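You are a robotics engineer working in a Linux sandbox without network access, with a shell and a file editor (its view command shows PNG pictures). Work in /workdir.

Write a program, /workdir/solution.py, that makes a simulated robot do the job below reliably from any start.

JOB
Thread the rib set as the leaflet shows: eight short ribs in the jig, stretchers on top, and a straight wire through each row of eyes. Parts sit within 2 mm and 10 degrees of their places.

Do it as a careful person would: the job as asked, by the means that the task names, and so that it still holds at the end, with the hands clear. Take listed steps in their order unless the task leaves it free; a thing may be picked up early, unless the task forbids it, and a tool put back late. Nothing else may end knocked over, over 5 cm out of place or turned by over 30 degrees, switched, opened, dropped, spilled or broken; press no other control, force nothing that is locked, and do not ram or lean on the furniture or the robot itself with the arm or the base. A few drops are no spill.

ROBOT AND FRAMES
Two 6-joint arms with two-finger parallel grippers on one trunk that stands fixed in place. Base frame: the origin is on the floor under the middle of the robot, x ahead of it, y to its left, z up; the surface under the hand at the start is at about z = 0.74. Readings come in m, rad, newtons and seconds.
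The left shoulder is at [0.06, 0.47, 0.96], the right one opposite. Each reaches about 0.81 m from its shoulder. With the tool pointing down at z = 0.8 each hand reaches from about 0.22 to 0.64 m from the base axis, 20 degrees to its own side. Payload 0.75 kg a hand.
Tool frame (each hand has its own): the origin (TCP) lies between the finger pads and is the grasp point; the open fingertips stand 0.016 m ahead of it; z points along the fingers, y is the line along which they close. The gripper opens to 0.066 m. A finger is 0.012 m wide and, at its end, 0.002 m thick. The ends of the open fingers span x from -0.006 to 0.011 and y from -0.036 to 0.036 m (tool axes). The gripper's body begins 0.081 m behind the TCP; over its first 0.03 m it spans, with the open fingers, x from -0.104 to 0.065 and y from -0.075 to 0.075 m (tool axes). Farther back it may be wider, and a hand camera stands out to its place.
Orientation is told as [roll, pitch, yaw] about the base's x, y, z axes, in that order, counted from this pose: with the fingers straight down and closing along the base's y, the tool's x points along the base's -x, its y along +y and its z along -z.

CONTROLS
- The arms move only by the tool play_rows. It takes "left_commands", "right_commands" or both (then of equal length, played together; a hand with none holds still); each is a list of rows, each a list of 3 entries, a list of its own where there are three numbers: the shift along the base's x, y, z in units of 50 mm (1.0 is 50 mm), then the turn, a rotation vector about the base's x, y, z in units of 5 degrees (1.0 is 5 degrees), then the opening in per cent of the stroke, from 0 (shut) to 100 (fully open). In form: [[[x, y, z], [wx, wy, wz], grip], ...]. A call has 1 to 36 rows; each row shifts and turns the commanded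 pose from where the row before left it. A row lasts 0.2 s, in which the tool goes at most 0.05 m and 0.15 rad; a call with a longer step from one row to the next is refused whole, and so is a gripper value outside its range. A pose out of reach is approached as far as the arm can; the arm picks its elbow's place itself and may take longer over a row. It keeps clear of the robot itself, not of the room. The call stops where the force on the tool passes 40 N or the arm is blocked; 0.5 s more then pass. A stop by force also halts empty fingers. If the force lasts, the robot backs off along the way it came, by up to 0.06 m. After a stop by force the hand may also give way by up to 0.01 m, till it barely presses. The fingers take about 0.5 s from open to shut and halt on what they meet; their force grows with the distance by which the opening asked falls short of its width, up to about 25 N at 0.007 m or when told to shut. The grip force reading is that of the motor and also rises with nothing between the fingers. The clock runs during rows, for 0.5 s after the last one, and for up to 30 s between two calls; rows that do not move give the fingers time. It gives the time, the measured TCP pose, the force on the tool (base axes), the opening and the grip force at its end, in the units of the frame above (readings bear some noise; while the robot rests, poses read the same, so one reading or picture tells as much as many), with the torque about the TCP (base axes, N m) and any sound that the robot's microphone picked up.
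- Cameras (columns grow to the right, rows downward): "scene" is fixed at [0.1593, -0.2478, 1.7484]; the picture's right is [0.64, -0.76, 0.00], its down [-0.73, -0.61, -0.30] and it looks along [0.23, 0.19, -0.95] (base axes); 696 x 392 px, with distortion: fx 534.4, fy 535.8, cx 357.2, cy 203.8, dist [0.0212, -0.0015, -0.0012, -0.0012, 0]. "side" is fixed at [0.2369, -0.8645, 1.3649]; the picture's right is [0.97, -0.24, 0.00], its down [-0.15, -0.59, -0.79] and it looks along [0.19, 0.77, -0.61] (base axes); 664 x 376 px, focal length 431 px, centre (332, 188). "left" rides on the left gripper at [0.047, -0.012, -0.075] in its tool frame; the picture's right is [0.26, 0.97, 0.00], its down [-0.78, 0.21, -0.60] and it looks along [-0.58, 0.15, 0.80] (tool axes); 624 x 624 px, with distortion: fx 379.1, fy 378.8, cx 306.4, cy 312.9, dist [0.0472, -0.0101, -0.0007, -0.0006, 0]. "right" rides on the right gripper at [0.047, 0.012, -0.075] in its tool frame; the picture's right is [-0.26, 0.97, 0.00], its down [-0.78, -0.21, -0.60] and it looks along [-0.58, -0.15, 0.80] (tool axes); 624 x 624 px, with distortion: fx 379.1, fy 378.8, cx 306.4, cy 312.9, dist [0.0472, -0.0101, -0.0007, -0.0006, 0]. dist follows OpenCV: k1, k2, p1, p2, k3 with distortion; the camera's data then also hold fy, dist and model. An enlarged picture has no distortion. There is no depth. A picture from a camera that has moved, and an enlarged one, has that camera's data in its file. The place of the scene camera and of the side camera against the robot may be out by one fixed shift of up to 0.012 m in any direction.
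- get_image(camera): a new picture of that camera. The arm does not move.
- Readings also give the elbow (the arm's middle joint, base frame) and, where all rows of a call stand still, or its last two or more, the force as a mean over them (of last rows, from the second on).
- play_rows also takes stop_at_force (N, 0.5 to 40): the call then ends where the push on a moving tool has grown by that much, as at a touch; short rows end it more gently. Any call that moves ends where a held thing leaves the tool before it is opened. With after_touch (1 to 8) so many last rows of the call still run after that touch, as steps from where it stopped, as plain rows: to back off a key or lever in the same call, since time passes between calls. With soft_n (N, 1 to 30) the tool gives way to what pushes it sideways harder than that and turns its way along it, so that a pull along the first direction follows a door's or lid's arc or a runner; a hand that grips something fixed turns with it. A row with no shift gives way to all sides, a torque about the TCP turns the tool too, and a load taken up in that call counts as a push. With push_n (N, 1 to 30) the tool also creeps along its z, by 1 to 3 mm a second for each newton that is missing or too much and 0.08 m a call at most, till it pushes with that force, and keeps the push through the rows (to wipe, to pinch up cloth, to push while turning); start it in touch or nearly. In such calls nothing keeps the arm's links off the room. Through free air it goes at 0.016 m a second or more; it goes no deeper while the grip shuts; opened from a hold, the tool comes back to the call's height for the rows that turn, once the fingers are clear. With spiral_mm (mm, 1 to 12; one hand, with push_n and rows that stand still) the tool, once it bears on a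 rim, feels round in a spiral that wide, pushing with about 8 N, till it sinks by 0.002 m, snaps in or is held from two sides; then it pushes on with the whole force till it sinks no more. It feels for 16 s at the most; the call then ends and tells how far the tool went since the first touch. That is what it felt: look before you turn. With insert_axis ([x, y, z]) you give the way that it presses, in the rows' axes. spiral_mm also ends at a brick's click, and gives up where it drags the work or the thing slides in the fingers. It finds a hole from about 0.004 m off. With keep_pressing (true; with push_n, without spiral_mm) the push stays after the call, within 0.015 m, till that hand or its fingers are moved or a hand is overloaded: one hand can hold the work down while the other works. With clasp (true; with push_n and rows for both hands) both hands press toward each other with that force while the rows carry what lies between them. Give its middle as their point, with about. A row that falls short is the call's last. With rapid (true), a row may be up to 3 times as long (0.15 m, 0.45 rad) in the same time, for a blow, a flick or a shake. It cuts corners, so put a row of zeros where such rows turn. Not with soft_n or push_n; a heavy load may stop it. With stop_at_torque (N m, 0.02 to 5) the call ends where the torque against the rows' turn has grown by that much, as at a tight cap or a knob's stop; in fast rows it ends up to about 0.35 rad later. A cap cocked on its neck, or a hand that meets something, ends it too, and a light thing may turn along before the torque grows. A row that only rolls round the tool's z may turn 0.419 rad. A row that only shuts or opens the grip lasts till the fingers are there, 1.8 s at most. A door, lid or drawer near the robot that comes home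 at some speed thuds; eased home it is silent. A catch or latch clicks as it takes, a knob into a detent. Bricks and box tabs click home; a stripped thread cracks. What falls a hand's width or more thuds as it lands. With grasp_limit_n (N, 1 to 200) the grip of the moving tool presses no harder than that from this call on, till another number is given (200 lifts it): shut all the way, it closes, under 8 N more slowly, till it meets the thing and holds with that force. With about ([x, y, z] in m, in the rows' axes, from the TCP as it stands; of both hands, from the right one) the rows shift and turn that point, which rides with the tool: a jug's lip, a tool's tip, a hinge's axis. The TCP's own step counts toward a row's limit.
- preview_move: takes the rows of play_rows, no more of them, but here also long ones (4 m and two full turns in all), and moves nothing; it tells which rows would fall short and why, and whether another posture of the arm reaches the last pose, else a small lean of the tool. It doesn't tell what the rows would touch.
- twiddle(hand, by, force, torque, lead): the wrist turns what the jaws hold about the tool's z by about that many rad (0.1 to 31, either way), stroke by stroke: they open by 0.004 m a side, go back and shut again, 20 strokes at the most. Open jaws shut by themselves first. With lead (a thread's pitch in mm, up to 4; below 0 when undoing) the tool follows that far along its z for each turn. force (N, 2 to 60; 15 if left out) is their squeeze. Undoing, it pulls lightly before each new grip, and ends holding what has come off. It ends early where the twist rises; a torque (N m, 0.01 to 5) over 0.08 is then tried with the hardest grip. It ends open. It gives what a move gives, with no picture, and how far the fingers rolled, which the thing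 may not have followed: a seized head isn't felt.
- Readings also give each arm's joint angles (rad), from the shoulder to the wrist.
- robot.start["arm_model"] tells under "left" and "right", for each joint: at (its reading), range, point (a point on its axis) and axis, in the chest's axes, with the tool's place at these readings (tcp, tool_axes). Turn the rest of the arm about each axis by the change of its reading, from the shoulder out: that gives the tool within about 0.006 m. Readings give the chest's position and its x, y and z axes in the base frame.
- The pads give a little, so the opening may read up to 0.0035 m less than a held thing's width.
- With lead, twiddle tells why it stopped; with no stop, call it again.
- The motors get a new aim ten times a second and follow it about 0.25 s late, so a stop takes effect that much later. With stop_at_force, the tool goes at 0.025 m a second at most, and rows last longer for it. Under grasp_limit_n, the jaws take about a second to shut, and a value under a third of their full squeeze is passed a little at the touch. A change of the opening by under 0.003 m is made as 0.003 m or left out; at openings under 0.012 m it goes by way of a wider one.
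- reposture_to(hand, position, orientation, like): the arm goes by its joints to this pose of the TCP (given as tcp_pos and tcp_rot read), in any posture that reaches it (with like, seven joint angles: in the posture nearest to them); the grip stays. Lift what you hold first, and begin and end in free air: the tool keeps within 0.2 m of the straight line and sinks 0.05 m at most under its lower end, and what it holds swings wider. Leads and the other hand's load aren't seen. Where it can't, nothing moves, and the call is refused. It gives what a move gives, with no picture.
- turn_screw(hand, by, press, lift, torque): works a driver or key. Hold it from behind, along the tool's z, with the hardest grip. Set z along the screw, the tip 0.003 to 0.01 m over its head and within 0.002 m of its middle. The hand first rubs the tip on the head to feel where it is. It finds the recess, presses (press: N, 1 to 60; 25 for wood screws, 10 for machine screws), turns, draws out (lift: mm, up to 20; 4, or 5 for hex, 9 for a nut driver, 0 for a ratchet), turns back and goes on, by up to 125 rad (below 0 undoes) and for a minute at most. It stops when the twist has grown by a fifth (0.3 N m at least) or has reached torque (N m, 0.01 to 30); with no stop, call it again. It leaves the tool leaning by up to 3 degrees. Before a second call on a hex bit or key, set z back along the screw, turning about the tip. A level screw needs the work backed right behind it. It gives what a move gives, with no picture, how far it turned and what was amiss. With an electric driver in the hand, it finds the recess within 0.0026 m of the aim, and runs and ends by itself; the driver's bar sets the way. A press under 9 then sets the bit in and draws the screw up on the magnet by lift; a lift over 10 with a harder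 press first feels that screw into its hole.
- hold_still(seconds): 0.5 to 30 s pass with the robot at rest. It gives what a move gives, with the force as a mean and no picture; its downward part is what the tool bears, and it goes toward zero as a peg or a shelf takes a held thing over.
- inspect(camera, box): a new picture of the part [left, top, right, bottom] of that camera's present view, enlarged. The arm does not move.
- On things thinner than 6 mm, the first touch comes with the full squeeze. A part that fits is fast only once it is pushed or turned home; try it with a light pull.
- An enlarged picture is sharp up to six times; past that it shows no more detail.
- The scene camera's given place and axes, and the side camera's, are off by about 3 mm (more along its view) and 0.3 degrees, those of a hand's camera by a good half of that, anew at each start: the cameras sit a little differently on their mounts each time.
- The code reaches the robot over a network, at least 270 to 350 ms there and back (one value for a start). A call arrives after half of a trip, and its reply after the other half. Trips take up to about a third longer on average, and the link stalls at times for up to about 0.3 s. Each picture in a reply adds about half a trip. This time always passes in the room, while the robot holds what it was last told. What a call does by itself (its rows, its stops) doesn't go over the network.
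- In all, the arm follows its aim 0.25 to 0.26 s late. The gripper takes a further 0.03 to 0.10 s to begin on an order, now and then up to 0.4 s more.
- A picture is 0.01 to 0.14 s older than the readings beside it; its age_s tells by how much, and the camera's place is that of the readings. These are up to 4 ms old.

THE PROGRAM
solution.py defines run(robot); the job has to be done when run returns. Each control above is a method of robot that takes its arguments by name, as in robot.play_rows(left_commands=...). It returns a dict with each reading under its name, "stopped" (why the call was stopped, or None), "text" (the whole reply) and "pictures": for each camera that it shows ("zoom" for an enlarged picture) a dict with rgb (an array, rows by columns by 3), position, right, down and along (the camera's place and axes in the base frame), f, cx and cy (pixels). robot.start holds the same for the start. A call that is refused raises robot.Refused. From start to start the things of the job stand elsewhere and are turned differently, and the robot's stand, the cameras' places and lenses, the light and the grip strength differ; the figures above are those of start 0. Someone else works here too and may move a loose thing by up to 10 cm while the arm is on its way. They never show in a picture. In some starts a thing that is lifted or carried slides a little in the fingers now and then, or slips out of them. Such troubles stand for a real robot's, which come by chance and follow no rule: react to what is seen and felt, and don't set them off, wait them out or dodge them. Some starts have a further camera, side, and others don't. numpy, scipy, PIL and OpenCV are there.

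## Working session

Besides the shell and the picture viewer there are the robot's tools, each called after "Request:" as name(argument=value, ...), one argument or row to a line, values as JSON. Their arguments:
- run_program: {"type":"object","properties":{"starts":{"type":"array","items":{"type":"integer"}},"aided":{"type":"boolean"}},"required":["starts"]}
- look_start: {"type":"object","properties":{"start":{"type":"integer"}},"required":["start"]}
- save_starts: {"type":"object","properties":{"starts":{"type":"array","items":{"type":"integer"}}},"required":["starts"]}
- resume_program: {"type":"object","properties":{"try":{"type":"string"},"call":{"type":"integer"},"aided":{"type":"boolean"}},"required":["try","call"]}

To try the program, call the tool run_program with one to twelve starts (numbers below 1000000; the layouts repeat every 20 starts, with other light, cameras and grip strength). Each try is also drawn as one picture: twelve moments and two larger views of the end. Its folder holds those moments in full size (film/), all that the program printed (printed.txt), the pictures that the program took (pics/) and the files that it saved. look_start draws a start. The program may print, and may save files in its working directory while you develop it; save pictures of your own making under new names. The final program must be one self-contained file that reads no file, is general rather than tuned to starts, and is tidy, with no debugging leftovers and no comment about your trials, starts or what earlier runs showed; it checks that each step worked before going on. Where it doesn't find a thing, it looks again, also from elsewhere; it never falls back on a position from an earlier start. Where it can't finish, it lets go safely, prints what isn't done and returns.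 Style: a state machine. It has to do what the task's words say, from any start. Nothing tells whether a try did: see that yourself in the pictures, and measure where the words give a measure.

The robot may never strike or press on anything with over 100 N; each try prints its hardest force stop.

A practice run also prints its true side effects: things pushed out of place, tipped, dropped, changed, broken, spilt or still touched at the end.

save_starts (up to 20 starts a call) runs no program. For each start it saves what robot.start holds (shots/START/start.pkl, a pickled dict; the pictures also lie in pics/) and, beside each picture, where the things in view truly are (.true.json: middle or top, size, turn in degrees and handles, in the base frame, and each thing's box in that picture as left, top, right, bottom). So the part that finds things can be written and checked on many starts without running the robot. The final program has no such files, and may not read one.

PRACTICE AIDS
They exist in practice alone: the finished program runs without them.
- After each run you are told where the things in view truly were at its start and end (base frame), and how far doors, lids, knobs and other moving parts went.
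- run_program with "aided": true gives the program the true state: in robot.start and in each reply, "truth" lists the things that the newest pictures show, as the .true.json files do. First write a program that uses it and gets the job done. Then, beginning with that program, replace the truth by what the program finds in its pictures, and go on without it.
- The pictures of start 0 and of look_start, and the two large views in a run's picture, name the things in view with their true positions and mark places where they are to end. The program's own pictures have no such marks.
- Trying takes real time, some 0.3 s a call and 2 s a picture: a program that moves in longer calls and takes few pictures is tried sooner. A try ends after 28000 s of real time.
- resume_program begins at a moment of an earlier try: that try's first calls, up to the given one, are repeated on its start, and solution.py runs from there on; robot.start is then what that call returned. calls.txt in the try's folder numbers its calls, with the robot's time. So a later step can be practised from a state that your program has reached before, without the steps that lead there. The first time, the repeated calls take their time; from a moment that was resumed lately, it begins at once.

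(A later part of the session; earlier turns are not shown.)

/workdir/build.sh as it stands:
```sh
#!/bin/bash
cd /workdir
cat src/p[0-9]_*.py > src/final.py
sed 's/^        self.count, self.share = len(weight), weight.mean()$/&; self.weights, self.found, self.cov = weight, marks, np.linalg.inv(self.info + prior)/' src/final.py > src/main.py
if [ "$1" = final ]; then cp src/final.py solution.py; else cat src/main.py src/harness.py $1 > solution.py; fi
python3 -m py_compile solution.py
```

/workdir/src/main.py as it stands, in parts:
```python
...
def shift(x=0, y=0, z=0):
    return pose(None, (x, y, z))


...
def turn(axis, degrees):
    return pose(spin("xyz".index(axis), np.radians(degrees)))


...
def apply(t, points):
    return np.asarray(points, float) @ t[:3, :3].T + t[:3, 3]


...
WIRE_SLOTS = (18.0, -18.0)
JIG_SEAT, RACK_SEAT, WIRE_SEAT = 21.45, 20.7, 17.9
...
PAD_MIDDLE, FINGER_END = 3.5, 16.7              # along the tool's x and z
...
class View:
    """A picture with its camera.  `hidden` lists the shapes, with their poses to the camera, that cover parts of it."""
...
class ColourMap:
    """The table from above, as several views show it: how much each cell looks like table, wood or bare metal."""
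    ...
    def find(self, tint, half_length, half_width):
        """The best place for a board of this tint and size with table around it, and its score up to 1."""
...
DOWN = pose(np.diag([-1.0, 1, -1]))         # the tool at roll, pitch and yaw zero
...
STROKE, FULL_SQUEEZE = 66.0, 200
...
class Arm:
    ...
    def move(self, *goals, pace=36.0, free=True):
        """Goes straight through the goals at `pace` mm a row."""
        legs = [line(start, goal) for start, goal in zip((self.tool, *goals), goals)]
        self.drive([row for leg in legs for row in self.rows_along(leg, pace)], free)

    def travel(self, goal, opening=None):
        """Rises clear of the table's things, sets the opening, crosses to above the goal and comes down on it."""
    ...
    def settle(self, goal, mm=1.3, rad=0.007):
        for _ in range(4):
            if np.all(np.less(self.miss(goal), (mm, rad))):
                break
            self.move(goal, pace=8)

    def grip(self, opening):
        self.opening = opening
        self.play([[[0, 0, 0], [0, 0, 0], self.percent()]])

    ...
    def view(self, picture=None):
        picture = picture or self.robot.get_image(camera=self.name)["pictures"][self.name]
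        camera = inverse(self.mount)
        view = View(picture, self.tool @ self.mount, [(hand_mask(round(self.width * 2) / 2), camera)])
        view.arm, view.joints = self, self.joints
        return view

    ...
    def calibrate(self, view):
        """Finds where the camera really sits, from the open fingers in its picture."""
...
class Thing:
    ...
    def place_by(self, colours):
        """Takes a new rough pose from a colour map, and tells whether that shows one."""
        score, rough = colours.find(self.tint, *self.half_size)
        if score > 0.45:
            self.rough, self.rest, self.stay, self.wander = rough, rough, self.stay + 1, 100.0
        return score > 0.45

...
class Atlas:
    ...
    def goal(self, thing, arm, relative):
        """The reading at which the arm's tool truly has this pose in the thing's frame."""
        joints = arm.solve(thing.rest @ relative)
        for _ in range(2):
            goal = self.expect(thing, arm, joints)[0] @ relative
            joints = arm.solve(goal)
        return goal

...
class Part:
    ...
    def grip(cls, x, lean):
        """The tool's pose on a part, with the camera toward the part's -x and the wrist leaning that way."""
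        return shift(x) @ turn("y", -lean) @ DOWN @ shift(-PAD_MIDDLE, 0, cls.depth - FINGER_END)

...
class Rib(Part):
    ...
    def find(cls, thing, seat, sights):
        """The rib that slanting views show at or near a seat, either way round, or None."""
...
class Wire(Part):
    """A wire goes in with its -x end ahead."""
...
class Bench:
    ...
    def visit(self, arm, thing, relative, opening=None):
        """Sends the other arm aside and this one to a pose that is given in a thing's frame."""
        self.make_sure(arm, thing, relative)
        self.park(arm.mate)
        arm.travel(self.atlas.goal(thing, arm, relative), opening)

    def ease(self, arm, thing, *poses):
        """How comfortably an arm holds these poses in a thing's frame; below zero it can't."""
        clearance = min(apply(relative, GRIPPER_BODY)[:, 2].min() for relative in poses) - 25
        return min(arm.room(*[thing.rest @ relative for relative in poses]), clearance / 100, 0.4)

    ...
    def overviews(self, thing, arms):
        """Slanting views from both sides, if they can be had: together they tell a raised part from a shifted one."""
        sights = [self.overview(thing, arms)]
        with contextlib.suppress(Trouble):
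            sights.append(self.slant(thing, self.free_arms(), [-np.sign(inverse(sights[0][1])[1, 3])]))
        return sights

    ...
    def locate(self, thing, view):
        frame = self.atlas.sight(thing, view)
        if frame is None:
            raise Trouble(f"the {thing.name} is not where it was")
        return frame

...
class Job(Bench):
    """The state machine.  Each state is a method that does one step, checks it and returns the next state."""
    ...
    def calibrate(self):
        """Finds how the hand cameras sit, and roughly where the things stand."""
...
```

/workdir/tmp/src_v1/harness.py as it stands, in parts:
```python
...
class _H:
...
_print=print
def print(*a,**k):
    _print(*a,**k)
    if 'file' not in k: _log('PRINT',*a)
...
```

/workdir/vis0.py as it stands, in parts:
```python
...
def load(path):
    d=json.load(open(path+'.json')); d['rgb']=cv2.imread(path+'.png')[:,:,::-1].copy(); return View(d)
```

```bash
cd /workdir && cat > tmp/creep.py <<'E'
import pickle,glob,sys,re,numpy as np
from scipy.spatial.transform import Rotation as Ro
np.set_printoptions(precision=2,suppress=True,linewidth=170)
out=[]
for d in sorted(sum((glob.glob(f'runs/{r}_start*') for r in sys.argv[1:]),[])):
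    try: s,c=pickle.load(open(d+'/calls.pkl','rb'))
    except Exception: continue
    last=None
    for n,(fn,k,r) in enumerate(c,1):
        if fn!='play_rows': continue
        rows=k.get('right_commands')
        if rows and last and rows[-1][2]<1.5 and last['right_gripper_width']>0.012 and r['right_tcp_pos'][2]<.78 and r.get('truth'):
            H=[x for x in r['truth'] if x['name']=='wire holder']; W=[x for x in r['truth'] if x['name']=='straight wire']; W0=[x for x in last.get('truth') or [] if x['name']=='straight wire']
            p=np.array(r['right_tcp_pos'])
            if H and W and W0 and np.linalg.norm(p-H[0]['centre'])<.07:
                w=min(W,key=lambda x:np.linalg.norm(p-x['centre'])); w0=min(W0,key=lambda x:np.linalg.norm(p-x['centre']))
                R0,R1=(Ro.from_euler('xyz',x['right_tcp_rot']) for x in (last,r)); dp=(p-last['right_tcp_pos'])*1e3
                out.append([R0.inv().apply(dp)[1],dp[2],*(R0.inv()*R1).as_rotvec()*1e3,r['right_finger_force'],w['foot_top_z'][0]<.7575 and w0['foot_top_z'][0]>.7575,abs(w.get('tilt',0)-w0.get('tilt',0))])
                if out[-1][6]: print(d[5:],n,np.array(out[-1]))
        last=r
o=np.array(out,float); print(len(o),'lat dz rx ry rz ff'); print(np.percentile(o,[0,10,50,90,100],axis=0))
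E
python3 tmp/creep.py 024; python3 tmp/creep.py 016 028 029; python3 - <<'E'
import pickle
s,c=pickle.load(open('/workdir/runs/029_start24/calls.pkl','rb')); print([(c[n-1][2]['right_tcp_pos'],c[n-1][2]['right_tcp_rot']) for n in (242,244)])
E
```

```text
024_start10 58 [-0.54  0.7   0.    0.    0.   14.4   1.    1.  ]
024_start10 201 [ -0.66   0.3    1.37  -2.21 -11.48  14.     1.     5.  ]
024_start12 118 [ 0.29  0.8  -5.    2.6   6.88 14.3   1.    0.  ]
024_start12 138 [ 0.61  0.8   0.01 -4.4   6.46 31.6   1.    5.  ]
024_start13 15 [-0.02  0.2   2.    4.   -0.12 13.1   1.   23.  ]
024_start2 91 [-0.29  0.5  -1.33 -0.08 -7.11 32.8   1.    5.  ]
024_start4 27 [-0.37  0.7  -1.54  0.05  1.93 10.2   1.    0.  ]
024_start4 280 [ 0.7   0.6  -0.55  0.04  1.92 14.2   1.    0.  ]
024_start4 357 [ 0.21  0.4  -0.54  0.04  1.92 30.8   1.    2.  ]
024_start5 236 [ 0.05  0.3  -0.64 -0.05  1.89 13.8   1.    1.  ]
024_start6 49 [ 0.09  0.6  -2.49 -1.07  7.59 33.    1.    3.  ]
263 lat dz rx ry rz ff
[[ -2.32  -1.5   -8.29  -7.1  -12.56   1.1    0.     0.  ]
 [ -1.02  -0.5   -4.66  -3.94  -6.64   8.36   0.     0.  ]
 [ -0.08   0.1   -0.14  -0.04  -0.02  14.2    0.     0.  ]
 [  1.01   0.8    3.9    4.     6.73  32.68   0.     2.  ]
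 [  2.03   1.7    8.41   7.95  11.83  33.7    1.    23.  ]]
029_start24 244 [ 0.79 -1.2   3.42  3.9  -3.85 15.1   1.   21.  ]
77 lat dz rx ry rz ff
[[ -1.58  -3.2  -11.51  -6.99 -13.42   3.6    0.     0.  ]
 [ -0.8   -1.5   -3.45  -2.41  -6.81   8.02   0.     0.  ]
 [ -0.07  -0.6    0.46   0.03  -0.96  13.4    0.     1.  ]
 [  1.12   0.24   6.12   4.02   3.78  19.02   0.     9.  ]
 [  2.11   1.1   10.    12.67  11.23  32.9    1.    28.  ]]
[([0.3918, -0.3108, 0.7701], [0.026, 0.361, 1.483]), ([0.3909, -0.3116, 0.7689], [0.028, 0.365, 1.479])]
```

```bash
cd /workdir && cat > tmp/still.py <<'E'
import pickle,glob,sys,numpy as np,collections
from scipy.spatial.transform import Rotation as Ro
np.set_printoptions(precision=2,suppress=True,linewidth=170)
G=collections.defaultdict(list)
for d in sorted(sum((glob.glob(f'runs/{r}_start*') for r in sys.argv[1:]),[])):
    try: s,c=pickle.load(open(d+'/calls.pkl','rb'))
    except Exception: continue
    last=None; prev={}
    for n,(fn,k,r) in enumerate(c,1):
        if fn!='play_rows': continue
        for h in ('left','right'):
            rows=k.get(h+'_commands')
            if last:
                R0,R1=(Ro.from_euler('xyz',x[h+'_tcp_rot']) for x in (last,r)); dp=(np.array(r[h+'_tcp_pos'])-last[h+'_tcp_pos'])*1e3
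                v=[*dp,*(R0.inv()*R1).as_rotvec()*1e3]
                if not rows: G['other hand, after '+prev.get(h,'')].append(v); prev[h]='idle'
                elif len(rows)==1 and not np.any(rows[0][:2]):
                    G['grip %2.0f->%2.0f lim %d after %s'%(10*round(last[h+'_gripper_width']*100),rows[0][2]*.66,k['grasp_limit_n'],prev.get(h))].append(v); prev[h]='grip'
                else: prev[h]='move'
        last=r
for k,v in sorted(G.items()):
    if len(v)>8: print('%-42s'%k,len(v),'rms',np.sqrt(np.mean(np.square(v),0)),'dz %.2f'%np.mean(v,0)[2])
E
python3 tmp/still.py 016 028 029 024
```

```text
grip  0-> 0 lim 3 after grip               43 rms [0.45 0.32 0.22 2.36 2.27 1.23] dz 0.03
grip  0->14 lim 10 after move              11 rms [0.96 0.43 1.55 4.71 2.81 1.96] dz -1.09
grip  0->14 lim 200 after move             242 rms [0.71 0.91 1.83 4.45 3.66 3.11] dz -1.31
grip  0->14 lim 3 after move               74 rms [0.51 0.71 0.41 2.89 2.97 1.54] dz 0.06
grip  0->15 lim 200 after grip             230 rms [0.54 0.4  0.24 2.84 2.22 1.88] dz 0.03
grip  0->15 lim 200 after move             76 rms [0.67 0.47 0.62 3.07 2.77 2.16] dz -0.26
grip  0->20 lim 200 after idle             78 rms [0.48 0.58 0.43 2.67 3.26 2.81] dz -0.09
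grip 10-> 0 lim 200 after move             172 rms [0.79 0.53 0.44 2.59 2.81 2.78] dz -0.11
grip 10-> 0 lim 3 after move               62 rms [0.75 1.01 0.87 3.68 3.14 4.04] dz -0.41
grip 20-> 0 lim 1 after move               44 rms [0.79 0.65 0.65 3.28 3.18 5.  ] dz 0.05
grip 20-> 0 lim 200 after move             186 rms [0.8  0.55 0.5  2.75 3.18 3.25] dz -0.04
grip 20-> 0 lim 3 after grip               21 rms [0.6  0.45 0.42 2.58 2.76 2.49] dz 0.07
grip 20-> 0 lim 3 after move               77 rms [0.81 0.82 0.79 3.66 2.84 4.92] dz -0.10
grip 20-> 1 lim 3 after move               44 rms [0.76 0.66 0.54 2.7  2.97 4.53] dz 0.21
grip 20-> 2 lim 3 after move               36 rms [0.79 0.53 0.6  3.14 2.85 4.99] dz 0.10
grip 70->15 lim 200 after move             430 rms [0.79 0.84 0.41 3.14 3.42 4.41] dz -0.08
other hand, after                          38 rms [0.9  0.36 0.65 1.34 1.58 0.87] dz -0.57
other hand, after grip                     78 rms [0.24 0.34 0.32 1.17 1.44 1.47] dz -0.06
other hand, after idle                     8414 rms [0.23 0.15 0.16 0.49 0.69 0.8 ] dz -0.04
other hand, after move                     1208 rms [0.85 0.46 0.51 1.24 2.05 2.29] dz -0.31
```

```bash
cd /workdir && cat > tmp/exp9_head.py <<'E'

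def _tr(tag):
    r=_H.calls[-1][2]
    _print(tag,'F',r.get('right_contact_force'),*['%s %s y%.0f t%.0f z%s;'%(x['name'][0],np.round(np.array(x['centre'])*1e3).astype(int),x['yaw'],x.get('tilt',0),np.round(np.array(x['foot_top_z'])*1e3-740).astype(int)) for x in r.get('truth') or [] if 'wire' in x['name'] and x['centre'][1]<-.2])
def _setup(robot):
    j=Job(robot); a=j.right; a.grip(15); a.move(a.tool@shift(z=-40),pace=14); a.travel(shift(330,-280,1000)@DOWN,STROKE)
    pics={n:robot.get_image(camera=n)['pictures'][n] for n in ('scene','right')}; robot.start=dict(robot.start,pictures=pics)
    a.calibrate(a.view(pics['right'])); c=ColourMap([View(pics['scene']),a.view(pics['right'])]); j.wire_rack.place_by(c); j.jig.place_by(c)
    return j,a,j.wire_rack
def _wires(j):
    t=j.wire_rack; sights=j.overviews(t,[j.right]); out=[]
    for y in WIRE_SLOTS:
        w=Wire.find(t,shift(0,y,WIRE_SEAT),sights)
        if w:
            off=apply(w.place,[(-70,0,0),(70,0,0)])-[(-70,y,WIRE_SEAT),(70,y,WIRE_SEAT)]; _print('wire',y,off.ravel()); out.append((w,off[:,1]))
    return out
E
cat tmp/exp9_head.py - > tmp/exp9.py <<'E'
def _main(robot):
    j,a,t=_setup(robot); w,off=max(_wires(j),key=lambda o:np.abs(o[1]).max()); way=2*np.abs(off).argmax()-1
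    poses=[w.place@shift(way*102)@turn('x',lean)@turn('z',yaw)@DOWN@shift(-PAD_MIDDLE,0,-FINGER_END) for lean in (0,-10,10) for yaw in (90,-90)]
    p=max(poses,key=lambda p:j.ease(a,t,p)); j.visit(a,t,shift(z=30)@p,STROKE); j.locate(t,a.view()); a.grip(0)
    g=lambda z:j.atlas.goal(t,a,shift(z=z)@p)
    a.move(g(5),pace=8); a.settle(g(5)); _tr('above')
    for z in (0,-2,-4,-6,-3,0,5,25):
        a.move(g(z),pace=3,free=False); _tr('z %d miss %.1f'%(z,(a.tool-g(z))[2,3]))
    _wires(j)
E
./build.sh tmp/exp9.py
```

```text
(no output)
```

Request:
resume_program(
  try="029_start24",
  call=244,
  aided=true,
)

```text
start 24: the program ran to its end; ended at 695 s after 26 calls; force stops 0; side effects: none; picture: runs/030_start24/film.png
truly, at the start (base frame, m): threading jig middle [0.41, -0.065, 0.756], turned -90.0 degrees; short black rib middle [0.407, 0.279, 0.764], turned -90.0 degrees; short black rib middle [0.407, 0.255, 0.764], turned -90.0 degrees; short black rib middle [0.413, 0.231, 0.764], turned 90.0 degrees; short black rib middle [0.407, 0.207, 0.764], turned -90.0 degrees; short black rib middle [0.407, 0.183, 0.764], turned -90.0 degrees; short black rib middle [0.413, 0.159, 0.764], turned 90.0 degrees; short black rib middle [0.407, 0.135, 0.764], turned -90.0 degrees; short black rib middle [0.407, 0.111, 0.764], turned -90.0 degrees; straight wire middle [0.425, -0.336, 0.759], turned -96.0 degrees; straight wire middle [0.389, -0.332, 0.759], turned -96.0 degrees; long rib holder middle [0.41, 0.195, 0.754], turned -90.0 degrees; wire holder middle [0.407, -0.334, 0.75], turned -96.0 degrees; rib set leaflet middle [0.717, -0.17, 0.873], turned -91.0 degrees
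truly, at the end (base frame, m): threading jig middle [0.41, -0.065, 0.756], turned -90.0 degrees; short black rib middle [0.406, -0.076, 0.765], turned -90.0 degrees; short black rib middle [0.406, -0.098, 0.765], turned -90.0 degrees; short black rib middle [0.407, -0.12, 0.765], turned -90.0 degrees; short black rib middle [0.407, 0.012, 0.765], turned -90.0 degrees; short black rib middle [0.407, -0.142, 0.765], turned -90.0 degrees; short black rib middle [0.407, -0.01, 0.765], turned -90.0 degrees; short black rib middle [0.406, -0.032, 0.765], turned -90.0 degrees; short black rib middle [0.406, -0.054, 0.765], turned -90.0 degrees; straight wire middle [0.425, -0.335, 0.759], turned -95.0 degrees; straight wire middle [0.388, -0.332, 0.758], turned -96.0 degrees; wire holder middle [0.407, -0.334, 0.75], turned -94.0 degrees; rib set leaflet middle [0.717, -0.17, 0.873], turned -91.0 degrees; white tray middle [0.745, -0.515, 0.755], turned -90.0 degrees; long rib holder middle [0.41, 0.196, 0.754], turned -90.0 degrees
wire 18.0 [ 0.16  3.82 -0.73  0.09 -0.45 -0.16]
wire -18.0 [-0.37  0.3  -0.26 -0.38  0.13 -0.13]
above F [2.3, 0.3, -1.9] s [ 425 -335  759] y-95 t23 z[18 19]; s [ 388 -332  758] y-96 t20 z[17 19]; w [ 407 -334  750] y-94 t0 z[ 0 21];
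z 0 miss 0.8 F [-0.4, -0.2, 1.4] s [ 425 -335  759] y-95 t23 z[18 19]; s [ 388 -332  758] y-96 t20 z[17 19]; w [ 407 -334  750] y-94 t0 z[ 0 21];
z -2 miss 1.3 F [-0.3, -0.5, 3.8] s [ 425 -335  759] y-95 t23 z[18 19]; s [ 388 -332  758] y-96 t28 z[17 20]; w [ 407 -334  750] y-94 t0 z[ 0 21];
z -4 miss 3.1 F [-3.5, -0.4, 9.5] s [ 425 -335  759] y-95 t23 z[18 19]; s [ 388 -332  759] y-96 t28 z[17 20]; w [ 407 -334  750] y-94 t0 z[ 0 21];
z -6 miss 4.4 F [-2.9, -1.4, 14.9] s [ 425 -335  759] y-95 t23 z[18 19]; s [ 387 -332  759] y-95 t28 z[16 23]; w [ 407 -334  750] y-94 t0 z[ 0 21];
z -3 miss 1.7 F [1.0, -0.5, 8.4] s [ 425 -335  759] y-95 t23 z[18 19]; s [ 388 -332  759] y-96 t28 z[17 21]; w [ 407 -334  750] y-94 t0 z[ 0 21];
z 0 miss 0.9 F [3.4, -0.6, -2.2] s [ 425 -335  759] y-95 t23 z[18 19]; s [ 388 -332  758] y-96 t21 z[17 19]; w [ 407 -334  750] y-94 t0 z[ 0 21];
z 5 miss 0.2 F [-0.2, 1.3, -2.4] s [ 425 -335  759] y-95 t23 z[18 19]; s [ 388 -332  758] y-96 t21 z[17 19]; w [ 407 -334  750] y-94 t0 z[ 0 21];
z 25 miss -0.8 F [-1.5, 1.1, -2.8] s [ 425 -335  759] y-95 t23 z[18 19]; s [ 388 -332  758] y-96 t21 z[17 19]; w [ 407 -334  750] y-94 t0 z[ 0 21];
wire 18.0 [ 0.06  3.73 -0.72 -0.   -0.36 -0.35]
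wire -18.0 [ 0.03  0.35 -0.26  0.03  0.05 -0.29]
calls 26 time 694.5 real 69
```

```bash
cd /workdir; ls; ls src tmp | head -100; wc -l src/*.py; cat build.sh
```

```text
__pycache__
an1.py
an2.py
an3.py
an4.py
an5.py
an6.py
ba0.py
ba1.py
build.sh
devlib.py
dv.py
e1.py
e2.py
err1.py
fing.py
fing2.py
fing3.py
fing4.py
fing5.py
fing6.py
hold1.py
hold2.py
hold3.py
jig2.py
kin0.py
kin1.py
models.py
mont.py
pics
plot.py
replay.py
runlib.py
runs
shapefit.py
shots
show.py
sim.py
solution.py
src
start0
t1.py
t10.py
t11.py
t12.py
t2.py
t3.py
t4.py
t5.py
t6.py
t7.py
t8.py
t9.py
tmp
vis0.py
vis1.py
vis2.py
wh1.py
src:
final.py
harness.py
main.py
p1_shapes.py
p2_vision.py
p3_arm.py
p4_parts.py
p5_bench.py
p6_job.py

tmp:
R.npy
a.py
at.pkl
b.py
c.py
c1.txt
c2.txt
cm0.png
cm11.png
cm12.png
cm13.png
cm2.png
cm8.png
collect.py
collect2.py
conv.py
creep.py
d.py
e.py
e1.py
e2.py
e3.py
e4.py
e5.py
ed1.py
ends.py
ends0.png
ends1.png
err1.pkl
ev_005_start0.pkl
ev_005_start2.pkl
ev_005_start3.pkl
exp1.py
exp2.py
exp3.py
exp4.py
exp5.py
exp6.py
exp7.py
exp8.py
exp9.py
exp9_head.py
f.py
final_v1.py
g.py
h1.py
h2.py
h3.py
h4.py
h5.py
h6.py
hcollect.py
hover.pkl
hposes.pkl
hviews.pkl
hviews2.pkl
jposes.pkl
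jviews.pkl
m.jpg
m.png
m1.png
m2.png
m3.png
main010.py
main011.py
main012.py
main013.py
mount.pkl
over.py
over12.pkl
over16.pkl
p_0_scene.png
p_0_side.png
p_3_scene.png
p_3_side.png
pic.py
poses0.pkl
poses1.pkl
pviews.pkl
r1.py
res.pkl
ribs.py
ribs_010_start0.pkl
ribs_010_start1.pkl
ribs_010_start10.pkl
ribs_010_start11.pkl
ribs_010_start2.pkl
ribs_010_start3.pkl
  1624 src/final.py
    98 src/harness.py
  1624 src/main.py
   202 src/p1_shapes.py
   335 src/p2_vision.py
   377 src/p3_arm.py
   135 src/p4_parts.py
   187 src/p5_bench.py
   388 src/p6_job.py
  4970 total
#!/bin/bash
cd /workdir
cat src/p[0-9]_*.py > src/final.py
sed 's/^        self.count, self.share = len(weight), weight.mean()$/&; self.weights, self.found, self.cov = weight, marks, np.linalg.inv(self.info + prior)/' src/final.py > src/main.py
if [ "$1" = final ]; then cp src/final.py solution.py; else cat src/main.py src/harness.py $1 > solution.py; fi
python3 -m py_compile solution.py
```

```bash
cd /workdir; cat src/p6_job.py
```

```text
# ---------------------------------------------------------------------------------------------------------- the job

class Job(Bench):
    """The state machine.  Each state is a method that does one step, checks it and returns the next state."""

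    MOST_SETBACKS = 8       # in a row, with no new part in its place

    def __init__(self, robot):
        super().__init__(robot)
        self.ribs, self.filled, self.threaded = [], [False] * 8, [False] * 2
        self.part = self.slot = self.route = self.row = self.berth = self.lean = self.roll = self.pushes = None
        self.faults = (Trouble, robot.Refused, np.linalg.LinAlgError)
        self.inserted = self.fed = False        # whether the wire in work is in its comb, and went in as it should

    def run(self):
        state, most_done = self.calibrate, 0
        while state:
            try:
                state = state()
            except self.faults as trouble:
                print(f"Setback: {trouble}.")
                self.setbacks += 1
                state = self.recover if self.setbacks <= self.MOST_SETBACKS else self.finish
            if sum(self.filled + self.threaded) > most_done:
                most_done, self.setbacks = sum(self.filled + self.threaded), 0

    def calibrate(self):
        """Finds how the hand cameras sit, and roughly where the things stand."""
        pictures = self.robot.start["pictures"]
        views = [View(picture) for name, picture in pictures.items() if name not in ("left", "right")]
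        for arm in self.arms:
            picture = pictures[arm.name]
            if arm.calibrate(arm.view(picture)):
                views.append(arm.view(picture))
        colours = ColourMap(views)
        for thing in (self.jig, self.rack, self.wire_rack):
            thing.place_by(colours)
        return self.survey

    def survey(self):
        """Looks where the ribs lie."""
        for arm, yaw in itertools.product(self.arms, (0, 50, -50)):
            if not arm.calibrated:
                self.park(arm.mate)
                arm.travel(shift(400, 250 * arm.side, 950) @ turn("z", yaw + 8 * self.whim()) @ DOWN, STROKE)
                arm.calibrate(arm.view())
        if not all(arm.calibrated for arm in self.arms):
            raise Trouble("a hand camera does not show the fingers")
        in_jig, before = self.ribs_in(self.jig, map(jig_seat, range(8)), self.arms), self.filled
        self.filled = [rib is not None and rib.seated(slot) for slot, rib in enumerate(in_jig)]
        if np.greater(before, self.filled).any():
            raise Trouble("a rib seems to have left its slot")
        ready = all(self.filled) or any(self.threaded)
        if self.inserted:
            return self.check_wire if ready and self.fed and self.part.mishaps < 3 else self.draw_wire
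        if ready:
            return self.finish if all(self.threaded) else self.take_wire
        in_rack = self.ribs_in(self.rack, [shift(0, y, RACK_SEAT) for y in RACK_SLOTS], [self.left])
        self.ribs = [rib for rib, done in zip(in_jig + in_rack, self.filled + [False] * 8) if rib and not done]
        if len(self.ribs) < self.filled.count(False):
            raise Trouble("a rib is missing")
        return self.choose

    def recover(self):
        """Takes empty hands clear, looks afresh, and goes on from where the job stands."""
        for arm in self.free_arms():
            if arm.tool[2, 3] < TABLE + 140:
                arm.grip(max(arm.opening, 14) if arm.width > Rib.least_width else 0)
                arm.move(arm.tool @ shift(z=-40), pace=14)
        if self.right.load and self.inserted:
            return self.withdraw_wire
        if self.setbacks > 1:
            for thing in (self.jig, self.rack, self.wire_rack):
                thing.disturb(10)
        for arm in self.arms:
            if arm.load:
                arm.load.mishaps += 1
                self.overview(self.jig, [arm.mate])
                if arm.load.mishaps < 3:
                    return self.carry_on()
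                self.put_back(arm)
        return self.survey

    def finish(self):
        """Leaves both hands empty and clear, and tells what is not done."""
        for arm in sorted(self.arms, key=lambda arm: arm.load is not None):
            lay_back = self.withdraw_wire if self.inserted else functools.partial(self.put_back, arm)
            for way_out in (lay_back, arm.set_down):
                with contextlib.suppress(*self.faults):
                    if arm.load:
                        way_out()
            with contextlib.suppress(*self.faults):
                self.park(arm)
        for slot in np.flatnonzero(np.logical_not(self.filled)):
            print(f"Not done: the rib for slot {slot + 1} from the left.")
        for row in np.flatnonzero(np.logical_not(self.threaded)):
            print(f"Not done: the wire through the {('top', 'stretcher')[row]} eyes.")

    def carry_on(self):
        """The state that takes a held part onward."""
        if isinstance(self.part, Wire):
            return self.feed_wire
        return self.pass_rib if len(self.route) > 1 else self.lay_rib

    # -------------------------------------------------------------------------------------------------------- ribs

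    def routes(self, rib, slot):
        """The ways to bring a rib to a slot, each as its cost and the arms with their grips in turn."""
        firsts = [Rib.grip(70, lean) for lean in (0, -15, 10, -25)]
        for arm in self.arms:
            giving = [self.ease_of_taking(arm.mate, rib, first) for first in firsts]
            for lean in range(-20, 36, 5):
                grip = Rib.laying_grip(lean)
                laying = self.ease(arm, self.jig, jig_seat(slot) @ grip)
                options = [(self.ease_of_taking(arm, rib, grip), abs(lean - 5) / 400, [])]
                options += [(ease, 0.45 + abs(lean - 25) / 200 + rank / 100, [(arm.mate, first)])
                            for rank, (ease, first) in enumerate(zip(giving, firsts))
                            if apply(first, GRIPPER_BODY)[:, 0].min() > apply(grip, GRIPPER_BODY)[:, 0].max() + 10]
                for taking, cost, before in options:
                    least = min(taking, laying)
                    if least > 0.02:
                        yield cost - 3 * least + 8 * max(0.12 - least, 0) + 0.06 * self.whim(), before + [(arm, grip)]

    def choose(self):
        """Shares the ribs out among the empty slots and takes up the leftmost; a rib that is in the way goes first."""
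        slots = [slot for slot in range(8) if not self.filled[slot]]
        astray = [rib for rib in self.ribs if rib.thing is self.jig]
        ribs, slots = (astray, slots[:1]) if astray else (self.ribs, slots)
        best = [[min(self.routes(rib, slot), key=lambda route: route[0], default=(100, None)) for rib in ribs]
                for slot in slots]
        chosen = linear_sum_assignment([[cost for cost, _ in row] for row in best])[1][0]
        self.slot, self.part, self.route = slots[0], ribs[chosen], best[0][chosen][1]
        if self.route is None:
            raise Trouble("no arm can bring a rib to the next slot")
        return self.take_rib

    def take_rib(self):
        (arm, grip), (layer, laying) = self.route[0], self.route[-1]
        self.make_sure(layer, self.jig, jig_seat(self.slot) @ laying)
        self.take(arm, self.part, grip)
        self.ribs.remove(self.part)
        arm.move(shift(z=14) @ arm.tool, pace=8)
        return self.carry_on()

    def pass_rib(self):
        """Hands the rib over above the table, for a slot or a turn that one arm alone can't reach."""
        (giver, _), (taker, grip) = self.route
        meeting = shift(380, 0, TABLE + 95) @ turn("z", 90 * giver.side)
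        self.park(taker)
        giver.travel(self.atlas.goal(self.jig, giver, inverse(self.jig.rest) @ meeting @ inverse(self.part.in_tool)))
        rib = Rib(self.jig, self.atlas.hand(self.jig, giver) @ self.part.in_tool)
        sights, above = [], grip @ shift(z=-50)
        aside = max((turn("x", roll) @ above for roll in (-28, 28)),
                    key=lambda relative: self.ease(taker, self.jig, rib.place @ relative))
        for relative in (aside, above):
            view = self.look_from(taker, self.jig, rib.place @ relative)
            view.hidden.append((RIB_MASK, self.expected(self.jig, view) @ rib.place))
            self.atlas.sight(self.jig, view)
            view.hidden.pop()
            sights.append((view, self.expected(self.jig, view)))
        self.aim_at(rib, sights, spread(2, (0.06, 0.003, 0.008)) + carry(shift(70), spread(0, (0, 0.03, 0))))
        self.close_on(taker, rib, grip)
        self.part, self.route, rib.place, giver.load = rib, self.route[1:], jig_seat(self.slot), None
        giver.grip(20)
        giver.move(giver.tool @ shift(z=-40))
        return self.lay_rib

    def lay_rib(self):
        """Lowers the rib into its slot, and lets go once the picture shows it down."""
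        arm, rib, seat = self.route[0][0], self.part, jig_seat(self.slot)
        self.visit(arm, self.jig, shift(z=28) @ seat @ inverse(rib.in_tool))
        self.locate(self.jig, self.inspect_load(arm))
        for _ in range(3):
            self.lower(arm, self.jig, seat @ inverse(rib.in_tool))
            self.locate(self.jig, self.inspect_load(arm))
            if Rib(self.jig, self.atlas.hand(self.jig, arm) @ rib.in_tool).seated(self.slot, within=(2.5, 2.2, 4.5)):
                break
        arm.let_go()
        return self.check_rib

    def check_rib(self):
        rib, = self.ribs_in(self.jig, [jig_seat(self.slot)], [self.route[0][0]])
        self.filled[self.slot] = rib is not None and rib.seated(self.slot)
        if not self.filled[self.slot]:
            raise Trouble("the rib is not seated")
        return self.survey if all(self.filled) else self.choose

    # ------------------------------------------------------------------------------------------------------- wires

    def plan_wire(self, wires):
        """Picks the wire, the hand's lean and its roll for feeding that the right arm finds easiest."""
        arm, options = self.right, []
        for lean, roll in itertools.product(range(-25, 11, 5), range(-35, 36, 5)):
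            grip = Wire.grip(Wire.HOLD, lean)
            ease = self.ease(arm, self.jig, *[feeding(self.row, Wire.HOLD, roll, depth, 3, dip) @ grip
                                              for depth, dip in ((0, 0), (12, 16), (Wire.FED, 35))])
            for wire, first in itertools.product(wires, (0, -15, 15)):
                rolled = Wire(wire.thing, wire.place @ turn("x", first))
                least = min(ease, self.ease_of_taking(arm, rolled, grip))
                cost = (abs(lean + 15) + abs(first) + 2 * abs(roll)) / 500 + 0.01 * self.whim()
                options.append((least - cost + 3 * min(least - 0.1, 0), rolled, lean, roll))
        _, self.part, self.lean, self.roll = max(options, key=lambda option: option[0])

    def take_wire(self):
        self.row, arm, wires = self.threaded.index(False), self.right, []
        self.make_sure(arm, self.jig, wire_seat(self.row) @ Wire.grip(WIRE_END, 0))
        sights = self.overviews(self.wire_rack, [arm])
        for wire in filter(None, (Wire.find(self.wire_rack, shift(0, y, WIRE_SEAT), sights) for y in WIRE_SLOTS)):
            wires += [wire, Wire(self.wire_rack, wire.place @ turn("z", 180))]
        if not wires:
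            raise Trouble("a wire is missing")
        self.plan_wire(wires)
        self.berth = self.part.place
        self.take(arm, self.part, Wire.grip(Wire.HOLD, self.lean))
        return self.lift_wire

    def lift_wire(self):
        """Lifts the wire out and over the middle of its holder, to see that this stays behind."""
        arm, rack, down = self.right, self.wire_rack, self.right.tool
        lifted, aside = shift(z=14) @ down, -self.berth[1, 3]
        arm.move(lifted, pace=8)
        arm.move(shift(*aside * rack.rest[:3, 1]) @ lifted, pace=10)
        view = arm.view()
        stayed, followed = (Fit(rack.shape, [(view, self.expected(rack, view))], guess, spread((1, 1.5, 3), 0.01)).share
                            for guess in (np.eye(4), shift(0, aside, 6)))
        if followed < stayed + 0.2:
            return self.feed_wire
        arm.move(lifted, down, pace=8, free=False)
        arm.let_go()
        raise Trouble("the holder comes along with the wire")

    def feeding(self, depth, rise=3.0, dip=0.0, aside=0.0):
        return feeding(self.row, self.part.hold(), self.roll, depth, rise, dip, aside)

    def slide(self, depth, place, pace):
        """Moves the held wire to a pose in which its tip is this deep in the comb, and tells whether it ran freely."""
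        arm, goal = self.right, self.holding(self.right, place)
        arm.move(goal, pace=pace)
        self.part.place = wire_seat(self.row) @ shift(WIRE_END + COMB_END - depth)
        return arm.miss(goal)[0] < 5

    def feed_wire(self):
        """Works the tip down into the groove and slides it along the floor till the wire's middle is over the comb."""
        arm, wire, side = self.right, self.part, 1 if self.roll >= 0 else -1
        self.visit(arm, self.jig, self.feeding(Wire.FED - 5, 24, -24) @ inverse(wire.in_tool))
        self.locate(self.jig, self.inspect_load(arm))
        over = self.feeding(7, 11, -9, 2 * side)
        arm.move(self.holding(arm, self.feeding(7, 24, -24)), self.holding(arm, over), pace=20)
        self.inspect_load(arm)
        arm.settle(self.holding(arm, over))
        self.inserted, self.fed, wire.thing, wire.place = True, False, self.jig, over
        for depth, dip, sway in Wire.ENTRY + [(depth, 3.5, -0.7) for depth in np.linspace(30, Wire.FED, 5)]:
            pressed, lying = self.feeding(depth, 3, dip, side * sway), self.feeding(depth, 3, 0, side * sway)
            wire.in_tool = wire.in_tool @ inverse(pressed) @ lying
            if not self.slide(depth, lying, 4):
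                raise Trouble("the wire catches")
        return self.release_wire

    def release_wire(self):
        self.jig.disturb(0.5)
        self.fed, self.pushes, self.part.mishaps = True, 0, 0
        self.right.let_go()
        return self.check_wire

    def draw_wire(self):
        """Takes hold again, well clear of the comb, of a wire that has to come out; far in, it takes two pulls."""
        arm = self.right
        self.park(arm.mate)
        with contextlib.suppress(Trouble):
            self.watch_wire(arm)
        hold = np.clip(COMB_END + 42 - self.overhang(), -50, WIRE_END - 4)
        self.take(arm, self.part, turn("x", self.roll) @ Wire.grip(hold, self.lean) @ shift(z=1.5))
        if hold < 58:
            return self.withdraw_wire
        self.pull(Wire.FED - 5)
        arm.let_go()
        self.watch_wire(arm)
        if self.overhang() < COMB_END - 15:
            raise Trouble("the wire has not come out")
        return self.draw_wire

    def withdraw_wire(self):
        """Pulls the held wire out of the comb and lays it back, for a fresh grip."""
        arm, wire, in_comb = self.right, self.part, self.part.place
        self.pull(-10)
        arm.move(arm.tool @ shift(z=-20), pace=8)
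        try:
            self.inspect_load(arm)
        except Trouble:
            arm.load, wire.place = None, in_comb
            raise
        self.inserted, wire.thing, wire.place, wire.mishaps = False, self.wire_rack, self.berth, 3
        self.put_back(arm)
        return self.survey

    def pull(self, last):
        """Pulls the held wire back till its tip is at this depth.  One that binds is let go, if it will stay."""
        first, self.fed, self.right.squeeze = WIRE_END + COMB_END - self.overhang(), False, Wire.PULLING_SQUEEZE
        for depth in np.linspace(first, last, int(abs(first - last) // 18) + 2)[1:]:
            if not self.slide(depth, self.feeding(depth, 4 - depth / 60), 6):
                self.jig.disturb(3)
                if depth > 50:
                    self.right.let_go()
                raise Trouble("the wire binds")

    def overhang(self):
        """How far the wire lies to the right of its place."""
        return (inverse(wire_seat(self.row)) @ self.part.place)[0, 3]

    def watch_wire(self, arm):
        """Fits the wire's end on an arm's side of the comb in two views, and checks that it lies in the groove."""
        wire, seat, sights = self.part, wire_seat(self.row), []
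        (x, top), end = COMBS[self.row], WIRE_END + max(-arm.side * self.overhang(), 0)
        targets = [(x, arm.side * y, top - 5) for y in np.linspace(30, end + 20, 8)]
        for tilts in ((-28,), (12, 4, -4)):
            spots = [(x + np.sign(x) * 150 * np.tan(np.radians(tilt)), arm.side * (end / 2 + back), top + 150)
                     for tilt in tilts for back in (25, 70)]
            view = self.look_from(arm, self.jig, self.vantage([arm], self.jig, spots, targets)[1])
            sights.append((view, self.locate(self.jig, view)))
        guess, mouth = seat @ shift(self.overhang()), shift(-arm.side * COMB_END - self.overhang())
        fits = [Fit(None, sights, guess, carry(mouth, doubt), [(COMB_MASK, np.eye(4))], Ridges)
                for doubt in (spread(0.4, 0.004), spread((1, 1.5, 3), (0.01, 0.03, 0.012)))]
        fit = max(fits, key=lambda fit: fit.share)
        if fit.count < 8 or fit.share < 0.45:
            raise Trouble("the wire is not where it was")
        wire.place = fit.pose
        if not wire.fit_along(sights):
            raise Trouble("the wire's end is not to be seen")
        stations = np.outer((COMB_END + arm.side * self.overhang(), WIRE_END), (-arm.side, 0, 0))
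        if np.abs(apply(inverse(seat) @ wire.place, stations)[:, 1:]).max() > 2.1:
            wire.mishaps += 2
            raise Trouble("the wire has left its groove")

    def check_wire(self):
        """Looks at the wire's outer end, and at both ends once it is near its place."""
        overhangs = []
        for arm in self.arms if self.overhang() < 5 else [self.right]:
            self.park(arm.mate)
            self.watch_wire(arm)
            overhangs.append(self.overhang())
        self.part.place = wire_seat(self.row) @ shift(np.mean(overhangs))
        if abs(self.overhang()) > (1.2 if self.pushes < 4 else 1.7):
            return self.push_wire
        self.threaded[self.row], self.inserted = True, False
        return self.survey

    def push_wire(self):
        """Pushes the wire to its place with the back of a finger, while the other hand watches it come out."""
        wire, seat = self.part, wire_seat(self.row)
        arm = self.right if self.overhang() > 0 else self.left
        way, out = -arm.side, abs(self.overhang())
        self.pushes += 1
        if self.pushes % 5 == 0:
            raise Trouble("the wire will not stay in the middle")
        line_up = seat @ turn("z", 90 - 90 * way)
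        pusher = max((Wire.pusher(lean, side) for lean in (0, -10, 10, -20, 20, -30, 30, -35, 35) for side in (1, -1)),
                     key=lambda pusher: self.ease(arm, self.jig, line_up @ pusher, line_up @ shift(out + 12) @ pusher))

        def behind(mm, rise):
            return self.atlas.goal(self.jig, arm, line_up @ shift(mm, 0, rise) @ pusher)

        self.visit(arm, self.jig, line_up @ shift(out + 12, 0, 20) @ pusher, 0)
        arm.move(behind(out + 12, -1), behind(out + 7, -1), pace=8)
        arm.settle(behind(out + 7, -1))
        for at in np.linspace(out, 4, int(out // 18) + 2)[1:] if out > 5 else [out + 1]:
            arm.move(behind(at, 1 - 2 * at / max(out, 5)), pace=5)
            wire.place = seat @ shift(way * min(at, out))
            if arm.miss(behind(at, 0))[0] > 6:
                wire.mishaps += 1
                raise Trouble("the wire catches")
        self.watch_wire(arm.mate)
        for _ in range(5):
            if way * self.overhang() < 0.8:
                break
            at = (inverse(line_up) @ self.atlas.hand(self.jig, arm) @ inverse(pusher))[0, 3]
            at -= 0.85 * way * self.overhang()
            arm.move(behind(at, 1), pace=2)
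            view = arm.mate.view()
            if not wire.fit_along([(view, self.locate(self.jig, view))]):
                raise Trouble("the wire's end is not to be seen")
        arm.move(behind(at + 10, 3), pace=8)
        return self.check_wire


def run(robot):
    Job(robot).run()
```

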